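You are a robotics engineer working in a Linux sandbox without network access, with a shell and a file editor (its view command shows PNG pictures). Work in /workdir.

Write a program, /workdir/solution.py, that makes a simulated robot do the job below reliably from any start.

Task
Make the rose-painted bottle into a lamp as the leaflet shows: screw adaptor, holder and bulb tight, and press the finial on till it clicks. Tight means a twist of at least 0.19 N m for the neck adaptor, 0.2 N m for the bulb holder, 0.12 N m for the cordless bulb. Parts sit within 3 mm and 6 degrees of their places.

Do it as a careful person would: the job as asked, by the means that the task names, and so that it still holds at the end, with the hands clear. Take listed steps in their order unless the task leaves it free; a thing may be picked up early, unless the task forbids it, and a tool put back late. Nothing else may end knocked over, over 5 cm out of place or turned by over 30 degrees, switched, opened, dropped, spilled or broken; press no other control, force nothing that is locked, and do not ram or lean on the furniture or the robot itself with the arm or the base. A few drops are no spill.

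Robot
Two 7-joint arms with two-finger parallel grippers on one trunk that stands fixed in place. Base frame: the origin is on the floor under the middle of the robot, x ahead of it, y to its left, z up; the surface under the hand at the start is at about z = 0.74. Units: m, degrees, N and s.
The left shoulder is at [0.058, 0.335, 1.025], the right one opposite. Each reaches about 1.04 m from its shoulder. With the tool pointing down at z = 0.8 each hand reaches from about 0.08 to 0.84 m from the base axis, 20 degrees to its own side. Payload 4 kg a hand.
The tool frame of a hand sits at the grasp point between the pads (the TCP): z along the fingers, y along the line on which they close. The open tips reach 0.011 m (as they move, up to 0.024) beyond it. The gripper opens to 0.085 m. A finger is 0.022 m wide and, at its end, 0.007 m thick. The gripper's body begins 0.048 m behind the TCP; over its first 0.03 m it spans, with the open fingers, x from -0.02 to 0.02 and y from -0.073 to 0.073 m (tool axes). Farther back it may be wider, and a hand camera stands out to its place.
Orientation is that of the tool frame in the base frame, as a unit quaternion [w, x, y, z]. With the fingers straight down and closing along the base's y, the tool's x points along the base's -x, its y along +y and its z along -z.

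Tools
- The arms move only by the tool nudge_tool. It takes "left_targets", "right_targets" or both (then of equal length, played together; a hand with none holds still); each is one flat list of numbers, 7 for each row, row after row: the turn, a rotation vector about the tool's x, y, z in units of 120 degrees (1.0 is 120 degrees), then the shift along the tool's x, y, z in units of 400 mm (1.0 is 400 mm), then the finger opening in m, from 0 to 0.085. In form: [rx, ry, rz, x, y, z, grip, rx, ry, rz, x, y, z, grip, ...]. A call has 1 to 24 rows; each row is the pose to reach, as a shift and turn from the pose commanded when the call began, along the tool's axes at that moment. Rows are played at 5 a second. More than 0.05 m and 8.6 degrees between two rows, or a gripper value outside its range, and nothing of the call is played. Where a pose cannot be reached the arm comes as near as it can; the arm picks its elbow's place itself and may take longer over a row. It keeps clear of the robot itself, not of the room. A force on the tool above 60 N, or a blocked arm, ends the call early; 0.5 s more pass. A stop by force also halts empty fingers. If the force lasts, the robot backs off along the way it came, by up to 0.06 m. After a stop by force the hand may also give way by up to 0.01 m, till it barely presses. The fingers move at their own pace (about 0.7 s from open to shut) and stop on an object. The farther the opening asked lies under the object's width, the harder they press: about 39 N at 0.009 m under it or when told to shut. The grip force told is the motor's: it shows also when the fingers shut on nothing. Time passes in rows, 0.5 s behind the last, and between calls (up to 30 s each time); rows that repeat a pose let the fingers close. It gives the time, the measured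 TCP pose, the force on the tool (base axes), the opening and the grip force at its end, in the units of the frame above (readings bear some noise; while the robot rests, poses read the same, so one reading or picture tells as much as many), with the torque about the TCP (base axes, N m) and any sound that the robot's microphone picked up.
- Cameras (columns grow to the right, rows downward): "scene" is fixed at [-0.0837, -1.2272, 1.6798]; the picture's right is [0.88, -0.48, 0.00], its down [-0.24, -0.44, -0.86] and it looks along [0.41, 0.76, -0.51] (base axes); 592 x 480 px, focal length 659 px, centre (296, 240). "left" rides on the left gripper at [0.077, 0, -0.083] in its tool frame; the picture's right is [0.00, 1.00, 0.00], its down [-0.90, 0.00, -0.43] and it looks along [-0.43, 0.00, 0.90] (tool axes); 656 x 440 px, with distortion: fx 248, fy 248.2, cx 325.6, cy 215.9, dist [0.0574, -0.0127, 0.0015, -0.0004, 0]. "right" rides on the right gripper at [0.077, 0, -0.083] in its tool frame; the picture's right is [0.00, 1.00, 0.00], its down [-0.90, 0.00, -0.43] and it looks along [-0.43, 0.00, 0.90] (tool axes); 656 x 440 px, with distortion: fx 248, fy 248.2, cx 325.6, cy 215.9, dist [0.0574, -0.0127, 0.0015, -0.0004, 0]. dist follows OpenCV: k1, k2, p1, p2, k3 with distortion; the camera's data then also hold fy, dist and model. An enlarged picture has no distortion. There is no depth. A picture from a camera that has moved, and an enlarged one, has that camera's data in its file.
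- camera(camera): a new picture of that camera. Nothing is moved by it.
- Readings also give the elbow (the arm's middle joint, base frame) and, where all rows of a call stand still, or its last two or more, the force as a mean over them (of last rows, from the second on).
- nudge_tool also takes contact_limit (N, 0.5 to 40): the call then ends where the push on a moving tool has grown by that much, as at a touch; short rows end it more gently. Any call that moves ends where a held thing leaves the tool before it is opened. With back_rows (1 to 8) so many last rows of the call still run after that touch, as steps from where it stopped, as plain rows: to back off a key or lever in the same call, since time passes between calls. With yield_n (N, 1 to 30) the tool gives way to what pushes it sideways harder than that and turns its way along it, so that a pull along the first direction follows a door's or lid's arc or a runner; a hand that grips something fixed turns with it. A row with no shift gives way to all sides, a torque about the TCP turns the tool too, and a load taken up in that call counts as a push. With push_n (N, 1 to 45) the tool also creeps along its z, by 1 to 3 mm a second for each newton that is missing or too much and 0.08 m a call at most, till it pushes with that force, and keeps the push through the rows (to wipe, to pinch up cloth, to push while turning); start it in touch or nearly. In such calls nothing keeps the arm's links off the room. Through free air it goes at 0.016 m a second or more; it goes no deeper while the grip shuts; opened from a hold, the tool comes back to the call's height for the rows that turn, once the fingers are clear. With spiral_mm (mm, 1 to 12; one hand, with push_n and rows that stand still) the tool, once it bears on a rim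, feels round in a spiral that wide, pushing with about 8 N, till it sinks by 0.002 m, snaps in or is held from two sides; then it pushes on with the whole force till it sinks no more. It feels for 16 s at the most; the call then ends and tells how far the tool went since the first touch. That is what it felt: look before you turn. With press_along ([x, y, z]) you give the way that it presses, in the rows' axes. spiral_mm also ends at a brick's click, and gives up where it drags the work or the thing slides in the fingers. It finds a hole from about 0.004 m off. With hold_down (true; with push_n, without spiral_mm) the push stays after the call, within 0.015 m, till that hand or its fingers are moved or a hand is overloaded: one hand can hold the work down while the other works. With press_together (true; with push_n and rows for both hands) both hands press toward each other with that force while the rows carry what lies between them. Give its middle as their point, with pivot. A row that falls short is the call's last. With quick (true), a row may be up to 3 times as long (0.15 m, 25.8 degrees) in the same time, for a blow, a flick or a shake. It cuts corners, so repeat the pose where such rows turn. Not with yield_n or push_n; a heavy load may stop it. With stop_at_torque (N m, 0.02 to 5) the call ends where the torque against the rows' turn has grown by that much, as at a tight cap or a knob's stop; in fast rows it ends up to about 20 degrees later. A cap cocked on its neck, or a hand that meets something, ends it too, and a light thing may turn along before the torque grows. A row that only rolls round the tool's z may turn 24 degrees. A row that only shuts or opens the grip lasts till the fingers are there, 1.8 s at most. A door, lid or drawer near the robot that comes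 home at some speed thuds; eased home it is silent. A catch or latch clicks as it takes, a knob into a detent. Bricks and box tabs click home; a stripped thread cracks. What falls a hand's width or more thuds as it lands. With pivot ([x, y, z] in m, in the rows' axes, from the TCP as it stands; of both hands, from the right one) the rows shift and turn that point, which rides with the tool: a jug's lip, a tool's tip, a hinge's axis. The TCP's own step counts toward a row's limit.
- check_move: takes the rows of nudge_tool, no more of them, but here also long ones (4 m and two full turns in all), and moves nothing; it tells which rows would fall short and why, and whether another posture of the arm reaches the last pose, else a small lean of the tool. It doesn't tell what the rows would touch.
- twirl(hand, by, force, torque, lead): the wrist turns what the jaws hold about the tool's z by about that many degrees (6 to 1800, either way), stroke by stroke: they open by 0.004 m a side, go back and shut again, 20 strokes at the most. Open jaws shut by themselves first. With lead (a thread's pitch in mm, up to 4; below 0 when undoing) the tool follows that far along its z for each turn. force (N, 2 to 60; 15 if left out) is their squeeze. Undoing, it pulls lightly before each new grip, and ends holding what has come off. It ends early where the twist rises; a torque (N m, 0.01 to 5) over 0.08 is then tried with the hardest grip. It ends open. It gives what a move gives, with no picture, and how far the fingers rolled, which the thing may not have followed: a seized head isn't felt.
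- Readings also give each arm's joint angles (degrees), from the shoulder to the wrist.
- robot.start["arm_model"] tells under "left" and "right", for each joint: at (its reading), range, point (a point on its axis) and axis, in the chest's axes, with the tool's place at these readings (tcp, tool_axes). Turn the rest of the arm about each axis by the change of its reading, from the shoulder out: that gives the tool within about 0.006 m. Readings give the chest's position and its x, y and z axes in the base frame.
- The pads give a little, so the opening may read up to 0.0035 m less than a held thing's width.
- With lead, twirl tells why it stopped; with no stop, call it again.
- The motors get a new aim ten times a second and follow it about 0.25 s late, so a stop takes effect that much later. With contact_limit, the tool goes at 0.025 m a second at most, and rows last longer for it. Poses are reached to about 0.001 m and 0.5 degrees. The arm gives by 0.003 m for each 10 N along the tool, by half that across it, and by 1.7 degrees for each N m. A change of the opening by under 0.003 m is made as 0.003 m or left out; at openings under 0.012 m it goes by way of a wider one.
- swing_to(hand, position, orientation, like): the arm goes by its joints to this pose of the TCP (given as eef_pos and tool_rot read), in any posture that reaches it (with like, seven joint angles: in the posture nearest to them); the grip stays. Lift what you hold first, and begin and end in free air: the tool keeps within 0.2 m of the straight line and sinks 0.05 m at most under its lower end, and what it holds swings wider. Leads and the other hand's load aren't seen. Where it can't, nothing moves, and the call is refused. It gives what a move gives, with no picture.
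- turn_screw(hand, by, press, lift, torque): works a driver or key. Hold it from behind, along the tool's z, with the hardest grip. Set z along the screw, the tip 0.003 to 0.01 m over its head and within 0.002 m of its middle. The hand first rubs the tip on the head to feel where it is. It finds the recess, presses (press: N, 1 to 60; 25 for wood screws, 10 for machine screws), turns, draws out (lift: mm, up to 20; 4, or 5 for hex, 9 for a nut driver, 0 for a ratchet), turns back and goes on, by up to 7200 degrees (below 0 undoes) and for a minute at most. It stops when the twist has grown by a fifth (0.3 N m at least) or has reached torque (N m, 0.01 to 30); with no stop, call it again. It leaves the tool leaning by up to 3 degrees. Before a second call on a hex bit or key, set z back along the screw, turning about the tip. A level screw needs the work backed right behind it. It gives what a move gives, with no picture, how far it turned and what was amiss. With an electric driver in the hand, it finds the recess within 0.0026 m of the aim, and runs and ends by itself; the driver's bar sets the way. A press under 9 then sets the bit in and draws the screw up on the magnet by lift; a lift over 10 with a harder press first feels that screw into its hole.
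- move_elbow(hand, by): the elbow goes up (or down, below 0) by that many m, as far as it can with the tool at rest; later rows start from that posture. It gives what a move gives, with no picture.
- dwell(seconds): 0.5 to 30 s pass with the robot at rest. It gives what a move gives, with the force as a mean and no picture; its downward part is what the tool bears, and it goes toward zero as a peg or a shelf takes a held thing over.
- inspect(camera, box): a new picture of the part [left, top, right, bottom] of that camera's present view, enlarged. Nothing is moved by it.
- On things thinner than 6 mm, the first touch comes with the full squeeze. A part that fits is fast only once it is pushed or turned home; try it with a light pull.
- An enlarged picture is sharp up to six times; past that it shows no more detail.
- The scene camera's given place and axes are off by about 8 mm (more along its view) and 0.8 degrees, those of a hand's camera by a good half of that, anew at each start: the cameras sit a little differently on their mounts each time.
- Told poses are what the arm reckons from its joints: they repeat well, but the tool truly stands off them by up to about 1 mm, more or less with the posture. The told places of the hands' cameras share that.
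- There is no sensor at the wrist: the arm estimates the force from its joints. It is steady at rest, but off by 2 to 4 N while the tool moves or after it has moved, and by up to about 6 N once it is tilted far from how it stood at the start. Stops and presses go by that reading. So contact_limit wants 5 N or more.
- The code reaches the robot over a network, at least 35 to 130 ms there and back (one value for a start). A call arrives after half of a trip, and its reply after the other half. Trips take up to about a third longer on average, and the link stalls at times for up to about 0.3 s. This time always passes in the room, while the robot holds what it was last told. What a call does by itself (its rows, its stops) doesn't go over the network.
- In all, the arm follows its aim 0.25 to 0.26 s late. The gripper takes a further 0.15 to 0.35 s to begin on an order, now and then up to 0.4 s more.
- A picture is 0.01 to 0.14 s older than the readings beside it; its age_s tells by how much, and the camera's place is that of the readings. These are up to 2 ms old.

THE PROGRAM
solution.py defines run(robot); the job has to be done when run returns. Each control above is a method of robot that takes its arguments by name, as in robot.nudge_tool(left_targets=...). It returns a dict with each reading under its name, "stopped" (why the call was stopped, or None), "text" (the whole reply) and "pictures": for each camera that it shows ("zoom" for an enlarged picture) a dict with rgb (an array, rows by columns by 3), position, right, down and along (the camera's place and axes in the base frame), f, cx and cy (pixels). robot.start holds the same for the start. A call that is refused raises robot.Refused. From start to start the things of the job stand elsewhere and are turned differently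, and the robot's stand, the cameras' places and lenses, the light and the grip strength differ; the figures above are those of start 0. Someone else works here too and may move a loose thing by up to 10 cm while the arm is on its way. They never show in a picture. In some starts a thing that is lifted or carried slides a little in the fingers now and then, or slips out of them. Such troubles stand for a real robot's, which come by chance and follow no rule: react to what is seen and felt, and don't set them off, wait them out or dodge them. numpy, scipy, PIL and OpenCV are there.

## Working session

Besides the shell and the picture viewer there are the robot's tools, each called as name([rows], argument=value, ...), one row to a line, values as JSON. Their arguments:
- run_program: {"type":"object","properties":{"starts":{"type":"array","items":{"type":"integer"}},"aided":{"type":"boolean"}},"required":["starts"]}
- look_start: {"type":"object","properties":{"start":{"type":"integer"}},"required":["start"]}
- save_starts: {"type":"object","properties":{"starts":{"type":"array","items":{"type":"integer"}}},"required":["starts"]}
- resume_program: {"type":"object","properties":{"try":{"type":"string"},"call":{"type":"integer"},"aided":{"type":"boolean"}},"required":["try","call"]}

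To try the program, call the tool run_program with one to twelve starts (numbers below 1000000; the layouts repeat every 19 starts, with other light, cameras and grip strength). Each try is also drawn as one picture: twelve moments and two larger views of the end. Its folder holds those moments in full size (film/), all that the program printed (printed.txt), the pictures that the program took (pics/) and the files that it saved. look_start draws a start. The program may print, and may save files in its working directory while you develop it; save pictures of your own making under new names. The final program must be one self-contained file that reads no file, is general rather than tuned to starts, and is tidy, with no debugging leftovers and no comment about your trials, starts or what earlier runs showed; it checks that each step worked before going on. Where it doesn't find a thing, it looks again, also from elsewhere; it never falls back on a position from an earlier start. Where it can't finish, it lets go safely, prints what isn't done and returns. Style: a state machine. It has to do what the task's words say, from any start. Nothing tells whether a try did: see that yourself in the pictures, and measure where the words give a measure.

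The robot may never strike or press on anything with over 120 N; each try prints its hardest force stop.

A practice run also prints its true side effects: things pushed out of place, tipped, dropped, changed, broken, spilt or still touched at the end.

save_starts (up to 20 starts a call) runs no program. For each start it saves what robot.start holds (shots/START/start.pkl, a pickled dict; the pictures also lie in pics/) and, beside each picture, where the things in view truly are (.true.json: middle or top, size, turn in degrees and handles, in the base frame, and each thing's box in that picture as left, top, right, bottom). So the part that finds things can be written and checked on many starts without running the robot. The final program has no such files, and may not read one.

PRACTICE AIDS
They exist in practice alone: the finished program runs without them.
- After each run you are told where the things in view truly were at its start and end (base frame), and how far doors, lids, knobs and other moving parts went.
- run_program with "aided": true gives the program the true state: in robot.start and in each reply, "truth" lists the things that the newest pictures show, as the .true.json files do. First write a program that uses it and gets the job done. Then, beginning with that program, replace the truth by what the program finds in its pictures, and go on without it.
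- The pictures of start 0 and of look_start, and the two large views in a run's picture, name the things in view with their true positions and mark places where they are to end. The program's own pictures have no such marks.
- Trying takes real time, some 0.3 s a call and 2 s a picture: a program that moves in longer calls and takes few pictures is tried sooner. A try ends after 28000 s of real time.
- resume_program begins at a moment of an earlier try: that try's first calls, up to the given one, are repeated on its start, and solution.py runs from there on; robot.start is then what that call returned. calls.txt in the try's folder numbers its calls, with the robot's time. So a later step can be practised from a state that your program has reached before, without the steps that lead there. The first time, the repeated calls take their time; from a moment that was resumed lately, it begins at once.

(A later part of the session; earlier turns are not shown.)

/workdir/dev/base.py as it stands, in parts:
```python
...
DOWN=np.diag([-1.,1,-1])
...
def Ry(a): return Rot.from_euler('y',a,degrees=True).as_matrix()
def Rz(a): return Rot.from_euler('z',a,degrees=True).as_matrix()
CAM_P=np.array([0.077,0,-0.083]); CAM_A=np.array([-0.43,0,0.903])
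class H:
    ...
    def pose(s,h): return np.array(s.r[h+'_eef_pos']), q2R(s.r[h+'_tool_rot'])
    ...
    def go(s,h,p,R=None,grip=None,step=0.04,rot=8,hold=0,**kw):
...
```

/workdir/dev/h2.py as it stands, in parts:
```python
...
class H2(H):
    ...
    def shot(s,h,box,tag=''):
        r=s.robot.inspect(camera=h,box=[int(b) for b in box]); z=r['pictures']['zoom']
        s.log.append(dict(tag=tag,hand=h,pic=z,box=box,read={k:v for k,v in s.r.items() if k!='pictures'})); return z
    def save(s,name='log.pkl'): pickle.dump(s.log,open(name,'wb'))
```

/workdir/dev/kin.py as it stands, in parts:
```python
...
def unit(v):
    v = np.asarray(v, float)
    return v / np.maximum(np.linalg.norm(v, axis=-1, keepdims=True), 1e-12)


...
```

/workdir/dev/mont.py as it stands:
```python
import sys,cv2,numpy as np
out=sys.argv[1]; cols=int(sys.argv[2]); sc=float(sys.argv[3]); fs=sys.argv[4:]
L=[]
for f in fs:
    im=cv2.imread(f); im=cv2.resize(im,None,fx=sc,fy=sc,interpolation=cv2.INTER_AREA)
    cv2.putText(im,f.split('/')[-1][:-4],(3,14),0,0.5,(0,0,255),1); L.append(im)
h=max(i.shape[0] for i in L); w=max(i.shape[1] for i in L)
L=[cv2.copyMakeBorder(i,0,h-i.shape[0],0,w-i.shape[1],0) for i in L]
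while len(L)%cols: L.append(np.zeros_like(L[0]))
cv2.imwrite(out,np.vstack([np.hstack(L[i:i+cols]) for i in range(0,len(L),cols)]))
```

run_program(starts=[9])

```text
start 9: the program ran to its end; ended at 125 s after 41 calls; force stops 0; side effects: none; picture: runs/007_start9/film.png
truly, at the start (base frame, m): lamp foot middle [0.63, 0.034, 0.763], turned 77.0 degrees; lamp bottle middle [0.79, 0.258, 0.769], turned -89.0 degrees; brass dish middle [0.65, -0.223, 0.753], turned 68.0 degrees; wooden bead middle [0.593, 0.133, 0.755], turned -40.0 degrees; wooden bead middle [0.391, -0.243, 0.755], turned 140.0 degrees; wooden bead middle [0.412, 0.063, 0.755], turned -40.0 degrees; shade base middle [0.432, 0.384, 0.758], turned -83.0 degrees; shade panel middle [0.481, -0.265, 0.796], turned -90.0 degrees; shade panel middle [0.517, -0.265, 0.796], turned -90.0 degrees; shade panel middle [0.553, -0.265, 0.796], turned -90.0 degrees; shade panel middle [0.589, -0.265, 0.796], turned -90.0 degrees; shade roof middle [0.565, 0.35, 0.769], turned -90.0 degrees; neck adaptor middle [0.436, -0.066, 0.762], turned 73.0 degrees; bulb holder middle [0.459, -0.19, 0.766], turned -95.0 degrees; cordless bulb middle [0.502, -0.105, 0.762], turned 112.0 degrees; finial middle [0.444, 0.203, 0.759], turned 33.0 degrees
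truly, at the end (base frame, m): lamp foot middle [0.63, 0.034, 0.763], turned 77.0 degrees; lamp bottle middle [0.79, 0.258, 0.769], turned -89.0 degrees; brass dish middle [0.65, -0.223, 0.753], turned 68.0 degrees; wooden bead middle [0.593, 0.133, 0.755], turned -40.0 degrees; wooden bead middle [0.391, -0.243, 0.755], turned 140.0 degrees; wooden bead middle [0.412, 0.063, 0.755], turned -40.0 degrees; shade base middle [0.432, 0.384, 0.758], turned -83.0 degrees; shade panel middle [0.481, -0.265, 0.796], turned -90.0 degrees; shade panel middle [0.517, -0.265, 0.796], turned -90.0 degrees; shade panel middle [0.553, -0.265, 0.796], turned -90.0 degrees; shade panel middle [0.589, -0.265, 0.796], turned -90.0 degrees; shade roof middle [0.565, 0.35, 0.769], turned -90.0 degrees; neck adaptor middle [0.436, -0.066, 0.762], turned 73.0 degrees; bulb holder middle [0.459, -0.19, 0.766], turned -95.0 degrees; cordless bulb middle [0.502, -0.105, 0.762], turned 112.0 degrees; finial middle [0.444, 0.203, 0.759], turned 33.0 degrees
right [ 0.52 -0.34  1.07] [-20.5, 38.4, -43.1, 58.0, 21.1, 106.0, 164.5] 13
right [ 0.68 -0.28  1.09] [-1.5, 51.4, -34.1, 22.4, 27.6, 109.2, 168.6] 16
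right [ 0.6  -0.14  1.12] [15.3, 22.5, 1.7, 68.3, -9.6, 71.3, -152.1] 27
right [ 0.48 -0.01  1.09] [22.4, 33.0, -29.9, 57.8, 15.7, 92.8, -137.2] 29
right [ 0.29 -0.1   1.07] [-26.8, 17.6, -98.8, 102.4, 27.8, 80.4, -87.1] 33
right [ 0.49 -0.42  1.08] [-49.2, 27.9, -55.9, 75.9, 17.9, 87.1, 81.0] 40
left [0.52 0.34 1.07] [-20.6, 38.9, -43.9, 57.6, 21.7, 106.6, 163.9] 54
left [0.68 0.28 1.09] [-1.6, 51.8, -35.5, 21.8, 28.9, 109.7, 168.2] 57
left [0.6  0.14 1.12] [16.0, 22.6, 3.3, 68.1, -10.7, 71.6, -151.3] 70
left [0.48 0.01 1.09] [22.4, 32.9, -30.0, 58.0, 16.0, 92.6, -137.5] 73
left [0.29 0.1  1.07] [-27.2, 17.1, -98.6, 102.3, 27.3, 80.1, -86.5] 77
left [0.49 0.42 1.08] [-49.2, 27.9, -55.7, 75.8, 17.7, 87.1, 81.0] 85
```

```bash
cd /workdir; python3 dev/mont.py view/a.png 4 0.7 runs/007_start9/pics/*zoom.png
```

```text
(no output)
```

View /workdir/view/a.png

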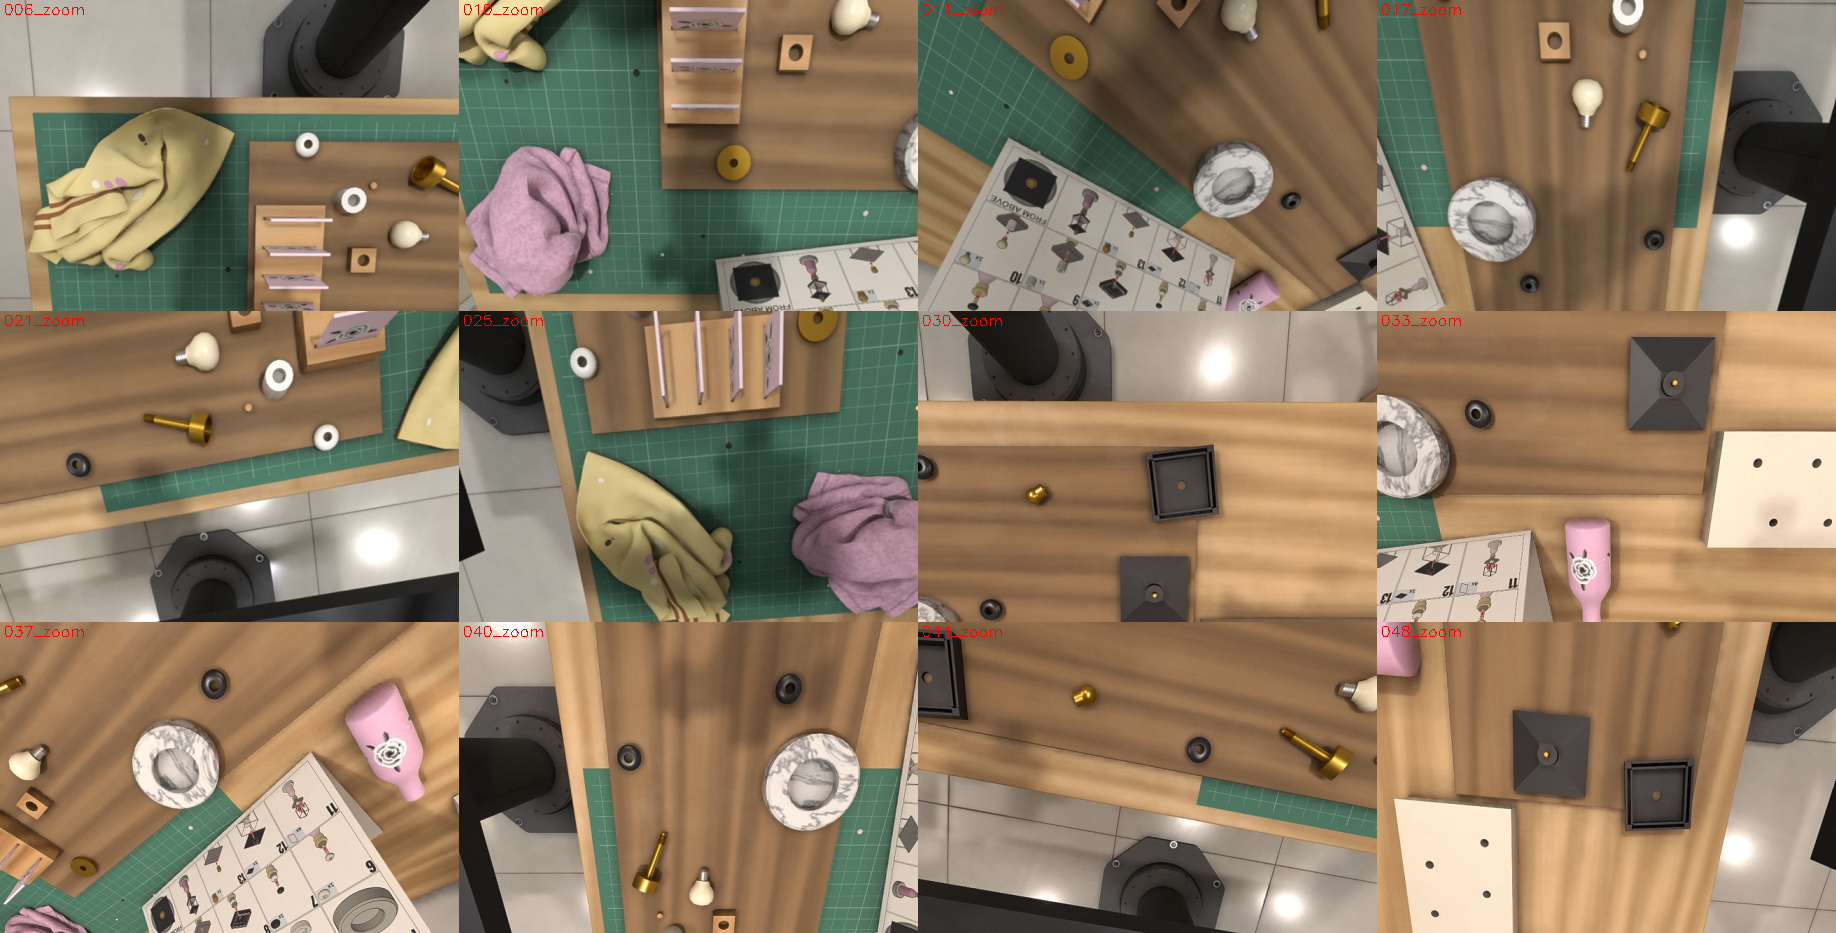

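```bash
cd /workdir; cat > dev/e3.py <<'EOF'
def run(robot):
    t0=time.time()
    h=H2(robot)
    h.log.append(dict(tag='start',start={k:v for k,v in robot.start.items() if k!='pictures'}))
    for hand,sg in (('left',1),('right',-1)):
        p,_=h.pose(hand); h.go(hand,[p[0],p[1],max(p[2],1.08)])
    h.go('left',[0.4,0.5,1.1])
    for hand,sg in (('right',-1),('left',1)):
        for k,(x,y,yaw,tilt) in enumerate([(0.42,0.10,0,-10),(0.70,0.08,0,15),(0.62,0.32,45,0),(0.45,0.32,100,-10),(0.42,0.12,170,-5)]):
            R=Rz(yaw*sg)@Ry(-tilt)@DOWN
            a=R@unit([-0.43+0.903*0.36,0,0.903+0.43*0.36])
            p=np.array([x,y*sg,0.75])-a*0.42/-a[2]-R@CAM_P
            h.go(hand,p,R,step=0.049,rot=8.5,hold=1)
            z=h.shot(hand,[106,0,546,298],'survey')
            if k==0:
                h.shot(hand,[150,235,270,365],'fingL'); h.shot(hand,[381,235,501,365],'fingR'); h.shot(hand,[150,200,500,436],'fing')
            if k in(0,4):
                print(hand,(h.pose(hand)[0]-p).round(3),h.r[hand+'_joint angles'],h.r['t'],round(time.time()-t0))
        if hand=='right': h.go(hand,[0.35,0.5*sg,1.1])
    h.save()
EOF
cat dev/base.py dev/kin.py dev/h2.py dev/e3.py > solution.py
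```

```text
(no output)
```

run_program(starts=[0,1,2,3,4,5])

```text
start 0: the program ran to its end; ended at 29 s after 30 calls; force stops 0; side effects: none; picture: runs/008_start0/film.png
truly, at the start (base frame, m): lamp foot middle [0.585, 0.045, 0.763], turned -90.0 degrees; lamp bottle middle [0.716, 0.084, 0.824], turned 62.0 degrees; brass dish middle [0.45, -0.186, 0.753], turned 21.0 degrees; wooden bead middle [0.451, 0.053, 0.755], turned 43.0 degrees; wooden bead middle [0.67, -0.251, 0.755], turned -93.0 degrees; wooden bead middle [0.428, 0.355, 0.751], turned -107.0 degrees; shade base middle [0.573, 0.235, 0.758], turned -90.0 degrees; shade panel middle [0.531, -0.265, 0.796], turned -90.0 degrees; shade panel middle [0.567, -0.265, 0.796], turned -90.0 degrees; shade panel middle [0.603, -0.265, 0.796], turned -90.0 degrees; shade panel middle [0.639, -0.265, 0.796], turned -90.0 degrees; shade roof middle [0.615, 0.35, 0.769], turned -90.0 degrees; neck adaptor middle [0.455, -0.079, 0.756], turned -92.0 degrees; bulb holder middle [0.727, -0.157, 0.766], turned 51.0 degrees; cordless bulb middle [0.543, -0.157, 0.762], turned -142.0 degrees; finial middle [0.425, 0.3, 0.754], turned 179.0 degrees
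truly, at the end (base frame, m): lamp foot middle [0.585, 0.045, 0.763], turned -90.0 degrees; lamp bottle middle [0.716, 0.084, 0.824], turned 62.0 degrees; brass dish middle [0.45, -0.186, 0.753], turned 21.0 degrees; wooden bead middle [0.451, 0.053, 0.755], turned 43.0 degrees; wooden bead middle [0.67, -0.251, 0.755], turned -93.0 degrees; wooden bead middle [0.428, 0.355, 0.751], turned -107.0 degrees; shade base middle [0.573, 0.235, 0.758], turned -90.0 degrees; shade panel middle [0.531, -0.265, 0.796], turned -90.0 degrees; shade panel middle [0.567, -0.265, 0.796], turned -90.0 degrees; shade panel middle [0.603, -0.265, 0.796], turned -90.0 degrees; shade panel middle [0.639, -0.265, 0.796], turned -90.0 degrees; shade roof middle [0.615, 0.35, 0.769], turned -90.0 degrees; neck adaptor middle [0.455, -0.079, 0.756], turned -92.0 degrees; bulb holder middle [0.727, -0.157, 0.766], turned 51.0 degrees; cordless bulb middle [0.543, -0.157, 0.762], turned -142.0 degrees; finial middle [0.425, 0.3, 0.754], turned 179.0 degrees
right [ 0.     0.001 -0.   ] [9.6, 39.4, -35.8, 51.6, 15.7, 102.5, 142.0] 5.0 6
right [-0.     0.001 -0.   ] [9.6, 4.3, -28.3, 96.5, 4.8, 75.2, -28.7] 13.9 14
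left [-0.    -0.     0.002] [1.7, 46.5, -64.2, 51.2, 33.8, 107.3, 130.8] 19.9 21
left [0.001 0.    0.   ] [-2.3, 5.6, -41.4, 95.9, 6.4, 75.5, -30.3] 28.8 29

start 1: the program ran to its end; ended at 35 s after 30 calls; force stops 0; side effects: none; picture: runs/008_start1/film.png
truly, at the start (base frame, m): lamp foot middle [0.436, -0.058, 0.763], turned 81.0 degrees; lamp bottle middle [0.615, 0.251, 0.824], turned -33.0 degrees; brass dish middle [0.591, -0.343, 0.753], turned -116.0 degrees; wooden bead middle [0.356, 0.17, 0.755], turned -144.0 degrees; wooden bead middle [0.539, -0.268, 0.755], turned 15.0 degrees; wooden bead middle [0.319, -0.043, 0.747], turned 47.0 degrees; shade base middle [0.549, 0.138, 0.758], turned 109.0 degrees; shade panel middle [0.431, -0.365, 0.796], turned -90.0 degrees; shade panel middle [0.467, -0.365, 0.796], turned -90.0 degrees; shade panel middle [0.503, -0.365, 0.796], turned -90.0 degrees; shade panel middle [0.539, -0.365, 0.796], turned -90.0 degrees; shade roof middle [0.422, 0.282, 0.769], turned 36.0 degrees; neck adaptor middle [0.352, -0.268, 0.756], turned -101.0 degrees; bulb holder middle [0.587, -0.118, 0.766], turned 81.0 degrees; cordless bulb middle [0.52, -0.501, 0.753], turned 68.0 degrees; finial middle [0.458, 0.043, 0.759], turned 135.0 degrees
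truly, at the end (base frame, m): lamp foot middle [0.436, -0.058, 0.763], turned 81.0 degrees; lamp bottle middle [0.615, 0.251, 0.824], turned -33.0 degrees; brass dish middle [0.591, -0.343, 0.753], turned -116.0 degrees; wooden bead middle [0.356, 0.17, 0.755], turned -144.0 degrees; wooden bead middle [0.539, -0.268, 0.755], turned 15.0 degrees; wooden bead middle [0.319, -0.043, 0.747], turned 47.0 degrees; shade base middle [0.549, 0.138, 0.758], turned 109.0 degrees; shade panel middle [0.431, -0.365, 0.796], turned -90.0 degrees; shade panel middle [0.467, -0.365, 0.796], turned -90.0 degrees; shade panel middle [0.503, -0.365, 0.796], turned -90.0 degrees; shade panel middle [0.539, -0.365, 0.796], turned -90.0 degrees; shade roof middle [0.422, 0.282, 0.769], turned 36.0 degrees; neck adaptor middle [0.352, -0.268, 0.756], turned -101.0 degrees; bulb holder middle [0.587, -0.118, 0.766], turned 81.0 degrees; cordless bulb middle [0.52, -0.501, 0.753], turned 68.0 degrees; finial middle [0.458, 0.043, 0.759], turned 135.0 degrees
right [ 0.     0.    -0.001] [2.6, 45.3, -59.9, 51.4, 31.1, 106.2, 132.3] 7.3 7
right [-0.001  0.    -0.   ] [-4.0, 5.4, -43.3, 96.3, 6.4, 75.3, -30.2] 17.1 16
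left [0.    0.002 0.001] [1.5, 46.1, -63.2, 51.4, 33.0, 106.9, 131.5] 24.0 22
left [ 0.  0. -0.] [-2.4, 5.6, -41.7, 96.0, 6.5, 75.6, -30.5] 35.2 31

start 2: the program ran to its end; ended at 33 s after 30 calls; force stops 0; side effects: none; picture: runs/008_start2/film.png
truly, at the start (base frame, m): lamp foot middle [0.375, 0.054, 0.763], turned 88.0 degrees; lamp bottle middle [0.61, 0.288, 0.824], turned -154.0 degrees; brass dish middle [0.578, -0.082, 0.753], turned 12.0 degrees; wooden bead middle [0.348, 0.242, 0.755], turned 16.0 degrees; wooden bead middle [0.485, -0.003, 0.755], turned 118.0 degrees; wooden bead middle [0.426, 0.419, 0.755], turned 133.0 degrees; shade base middle [0.343, 0.429, 0.758], turned 83.0 degrees; shade panel middle [0.431, -0.215, 0.796], turned -90.0 degrees; shade panel middle [0.467, -0.215, 0.796], turned -90.0 degrees; shade panel middle [0.503, -0.215, 0.796], turned -90.0 degrees; shade panel middle [0.539, -0.215, 0.796], turned -90.0 degrees; shade roof middle [0.445, 0.231, 0.769], turned 103.0 degrees; neck adaptor middle [0.614, -0.17, 0.76], turned 32.0 degrees; bulb holder middle [0.387, -0.207, 0.766], turned -96.0 degrees; cordless bulb middle [0.382, -0.145, 0.762], turned 18.0 degrees; finial middle [0.323, 0.166, 0.75], turned 110.0 degrees
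truly, at the end (base frame, m): lamp foot middle [0.375, 0.054, 0.763], turned 88.0 degrees; lamp bottle middle [0.61, 0.288, 0.824], turned -154.0 degrees; brass dish middle [0.578, -0.082, 0.753], turned 12.0 degrees; wooden bead middle [0.348, 0.242, 0.755], turned 16.0 degrees; wooden bead middle [0.485, -0.003, 0.755], turned 118.0 degrees; wooden bead middle [0.426, 0.419, 0.755], turned 133.0 degrees; shade base middle [0.343, 0.429, 0.758], turned 83.0 degrees; shade panel middle [0.431, -0.215, 0.796], turned -90.0 degrees; shade panel middle [0.467, -0.215, 0.796], turned -90.0 degrees; shade panel middle [0.503, -0.215, 0.796], turned -90.0 degrees; shade panel middle [0.539, -0.215, 0.796], turned -90.0 degrees; shade roof middle [0.445, 0.231, 0.769], turned 103.0 degrees; neck adaptor middle [0.614, -0.17, 0.76], turned 32.0 degrees; bulb holder middle [0.387, -0.207, 0.766], turned -96.0 degrees; cordless bulb middle [0.382, -0.145, 0.762], turned 18.0 degrees; finial middle [0.323, 0.166, 0.75], turned 110.0 degrees
right [0.001 0.    0.   ] [12.8, 37.8, -26.9, 51.7, 10.4, 101.8, 145.7] 7.0 7
right [-0.     0.001 -0.001] [19.6, 3.6, -17.0, 96.9, 3.3, 75.0, -27.2] 17.9 16
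left [-0.     0.001 -0.   ] [1.6, 46.1, -63.0, 51.7, 33.0, 106.6, 131.3] 24.1 22
left [-0.  0.  0.] [0.3, 5.5, -38.6, 95.8, 6.0, 76.0, -29.8] 33.2 30

start 3: the program ran to its end; ended at 32 s after 30 calls; force stops 0; side effects: none; picture: runs/008_start3/film.png
truly, at the start (base frame, m): lamp foot middle [0.485, 0.045, 0.763], turned -90.0 degrees; lamp bottle middle [0.6, 0.084, 0.824], turned -68.0 degrees; brass dish middle [0.552, -0.101, 0.753], turned 144.0 degrees; wooden bead middle [0.316, 0.098, 0.747], turned 80.0 degrees; wooden bead middle [0.363, -0.004, 0.755], turned -31.0 degrees; wooden bead middle [0.402, 0.104, 0.755], turned 178.0 degrees; shade base middle [0.54, 0.197, 0.758], turned -78.0 degrees; shade panel middle [0.431, -0.265, 0.796], turned -90.0 degrees; shade panel middle [0.467, -0.265, 0.796], turned -90.0 degrees; shade panel middle [0.503, -0.265, 0.796], turned -90.0 degrees; shade panel middle [0.539, -0.265, 0.796], turned -90.0 degrees; shade roof middle [0.515, 0.35, 0.769], turned -90.0 degrees; neck adaptor middle [0.346, -0.227, 0.762], turned -173.0 degrees; bulb holder middle [0.574, -0.025, 0.766], turned 177.0 degrees; cordless bulb middle [0.602, -0.285, 0.762], turned -146.0 degrees; finial middle [0.385, 0.299, 0.759], turned 67.0 degrees
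truly, at the end (base frame, m): lamp foot middle [0.485, 0.045, 0.763], turned -90.0 degrees; lamp bottle middle [0.6, 0.084, 0.824], turned -68.0 degrees; brass dish middle [0.552, -0.101, 0.753], turned 144.0 degrees; wooden bead middle [0.316, 0.098, 0.747], turned 80.0 degrees; wooden bead middle [0.363, -0.004, 0.755], turned -31.0 degrees; wooden bead middle [0.402, 0.104, 0.755], turned 178.0 degrees; shade base middle [0.54, 0.197, 0.758], turned -78.0 degrees; shade panel middle [0.431, -0.265, 0.796], turned -90.0 degrees; shade panel middle [0.467, -0.265, 0.796], turned -90.0 degrees; shade panel middle [0.503, -0.265, 0.796], turned -90.0 degrees; shade panel middle [0.539, -0.265, 0.796], turned -90.0 degrees; shade roof middle [0.515, 0.35, 0.769], turned -90.0 degrees; neck adaptor middle [0.346, -0.227, 0.762], turned -173.0 degrees; bulb holder middle [0.574, -0.025, 0.766], turned 177.0 degrees; finial middle [0.385, 0.299, 0.759], turned 67.0 degrees; tea towel middle [0.416, -0.481, 0.759], its own corners [[0.417, -0.431, 0.741], [0.495, -0.577, 0.742], [0.46, -0.56, 0.772], [0.311, -0.374, 0.741]], 24% lying open
right [-0.  0. -0.] [5.9, 41.5, -46.5, 51.7, 22.1, 103.6, 138.1] 5.8 6
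right [ 0.  0. -0.] [4.3, 4.9, -33.7, 96.1, 5.0, 75.5, -28.8] 14.9 14
left [-0.002  0.001  0.001] [0.5, 48.6, -70.7, 51.5, 38.3, 108.9, 128.1] 21.6 20
left [-0.     0.001  0.   ] [-9.6, 6.6, -50.1, 95.8, 7.9, 75.9, -31.9] 32.1 29

start 4: the program ran to its end; ended at 25 s after 30 calls; force stops 0; side effects: none; picture: runs/008_start4/film.png
truly, at the start (base frame, m): lamp foot middle [0.528, 0.041, 0.763], turned -32.0 degrees; lamp bottle middle [0.615, 0.199, 0.824], turned 74.0 degrees; brass dish middle [0.628, -0.279, 0.753], turned -4.0 degrees; wooden bead middle [0.332, 0.247, 0.752], turned -51.0 degrees; wooden bead middle [0.645, -0.012, 0.752], turned 158.0 degrees; wooden bead middle [0.353, 0.304, 0.755], turned 68.0 degrees; shade base middle [0.354, 0.14, 0.758], turned 149.0 degrees; shade panel middle [0.435, -0.265, 0.796], turned -90.0 degrees; shade panel middle [0.471, -0.265, 0.796], turned -90.0 degrees; shade panel middle [0.507, -0.265, 0.796], turned -90.0 degrees; shade panel middle [0.543, -0.265, 0.796], turned -90.0 degrees; shade roof middle [0.519, 0.35, 0.769], turned -90.0 degrees; neck adaptor middle [0.425, -0.167, 0.762], turned 159.0 degrees; bulb holder middle [0.573, -0.132, 0.766], turned 32.0 degrees; cordless bulb middle [0.356, -0.2, 0.762], turned -71.0 degrees; finial middle [0.383, 0.382, 0.759], turned 64.0 degrees
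truly, at the end (base frame, m): lamp foot middle [0.528, 0.041, 0.763], turned -32.0 degrees; lamp bottle middle [0.615, 0.199, 0.824], turned 74.0 degrees; brass dish middle [0.628, -0.279, 0.753], turned -4.0 degrees; wooden bead middle [0.332, 0.247, 0.752], turned -51.0 degrees; wooden bead middle [0.645, -0.012, 0.752], turned 158.0 degrees; wooden bead middle [0.353, 0.304, 0.755], turned 68.0 degrees; shade base middle [0.354, 0.14, 0.758], turned 149.0 degrees; shade panel middle [0.435, -0.265, 0.796], turned -90.0 degrees; shade panel middle [0.471, -0.265, 0.796], turned -90.0 degrees; shade panel middle [0.507, -0.265, 0.796], turned -90.0 degrees; shade panel middle [0.543, -0.265, 0.796], turned -90.0 degrees; shade roof middle [0.519, 0.35, 0.769], turned -90.0 degrees; neck adaptor middle [0.425, -0.167, 0.762], turned 159.0 degrees; bulb holder middle [0.573, -0.132, 0.766], turned 32.0 degrees; cordless bulb middle [0.356, -0.2, 0.762], turned -71.0 degrees; finial middle [0.383, 0.382, 0.759], turned 64.0 degrees
right [ 0. -0.  0.] [8.4, 39.7, -38.8, 51.8, 17.5, 102.5, 141.0] 5.0 5
right [0.    0.    0.001] [14.9, 4.1, -21.9, 96.2, 3.7, 75.5, -27.7] 14.2 14
left [-0.    -0.001  0.   ] [52.6, 48.9, 80.3, 54.5, -49.5, 116.0, -175.6] 20.4 19
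left [0.267 0.012 0.021] [47.6, 63.4, 121.7, 56.5, -85.7, 118.1, -175.1] 25.1 24

start 5: the program ran to its end; ended at 35 s after 30 calls; force stops 0; side effects: none; picture: runs/008_start5/film.png
truly, at the start (base frame, m): lamp foot middle [0.331, 0.035, 0.763], turned -41.0 degrees; lamp bottle middle [0.535, 0.202, 0.824], turned -81.0 degrees; brass dish middle [0.575, -0.075, 0.752], turned 87.0 degrees; wooden bead middle [0.373, 0.292, 0.755], turned 5.0 degrees; wooden bead middle [0.559, -0.194, 0.755], turned -70.0 degrees; wooden bead middle [0.323, 0.369, 0.755], turned 116.0 degrees; shade base middle [0.421, 0.206, 0.758], turned 75.0 degrees; shade panel middle [0.362, -0.27, 0.796], turned -91.0 degrees; shade panel middle [0.398, -0.27, 0.796], turned -91.0 degrees; shade panel middle [0.434, -0.271, 0.796], turned -91.0 degrees; shade panel middle [0.47, -0.272, 0.796], turned -91.0 degrees; shade roof middle [0.458, 0.344, 0.769], turned -91.0 degrees; neck adaptor middle [0.511, -0.151, 0.762], turned -86.0 degrees; bulb holder middle [0.475, -0.05, 0.766], turned -29.0 degrees; cordless bulb middle [0.526, -0.314, 0.76], turned -124.0 degrees; finial middle [0.483, 0.085, 0.759], turned -93.0 degrees
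truly, at the end (base frame, m): lamp foot middle [0.331, 0.035, 0.763], turned -41.0 degrees; lamp bottle middle [0.535, 0.202, 0.824], turned -81.0 degrees; brass dish middle [0.575, -0.075, 0.752], turned 87.0 degrees; wooden bead middle [0.373, 0.292, 0.755], turned 5.0 degrees; wooden bead middle [0.559, -0.194, 0.755], turned -70.0 degrees; wooden bead middle [0.323, 0.369, 0.755], turned 116.0 degrees; shade base middle [0.421, 0.206, 0.758], turned 75.0 degrees; shade panel middle [0.362, -0.27, 0.796], turned -91.0 degrees; shade panel middle [0.398, -0.27, 0.796], turned -91.0 degrees; shade panel middle [0.434, -0.271, 0.796], turned -91.0 degrees; shade panel middle [0.47, -0.272, 0.796], turned -91.0 degrees; shade roof middle [0.458, 0.344, 0.769], turned -91.0 degrees; neck adaptor middle [0.511, -0.151, 0.762], turned -86.0 degrees; bulb holder middle [0.475, -0.05, 0.766], turned -29.0 degrees; cordless bulb middle [0.526, -0.314, 0.76], turned -124.0 degrees; finial middle [0.483, 0.085, 0.759], turned -93.0 degrees
right [ 0.  0. -0.] [9.0, 39.6, -37.3, 51.5, 16.6, 102.7, 141.6] 6.6 7
right [0.001 0.    0.   ] [19.6, 4.1, -16.9, 96.2, 3.4, 75.6, -27.4] 17.2 16
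left [-0.001  0.001  0.002] [1.9, 46.0, -62.8, 51.3, 33.2, 107.1, 131.4] 23.9 21
left [ 0. -0. -0.] [-3.7, 5.6, -43.1, 96.0, 6.5, 75.5, -30.8] 35.2 31
```

```bash
cd /workdir; sed -i 's/if k in(0,4):/if k==9:/' dev/e3.py; cat dev/base.py dev/kin.py dev/h2.py dev/e3.py > solution.py; python3 - <<'EOF'
import pickle,cv2,numpy as np
rows=[]
for s in (0,1):
    log=pickle.load(open(f'/workdir/runs/008_start{s}/log.pkl','rb'))
    rows.append(np.hstack([l['pic']['rgb'] for l in log if l['tag'].startswith('fing') and l['hand']=='right']))
g=np.vstack(rows); g=(255*(g/255.)**0.6).astype(np.uint8)
cv2.imwrite('/workdir/view/a.png',g[...,::-1])
EOF
```

```text
(no output)
```

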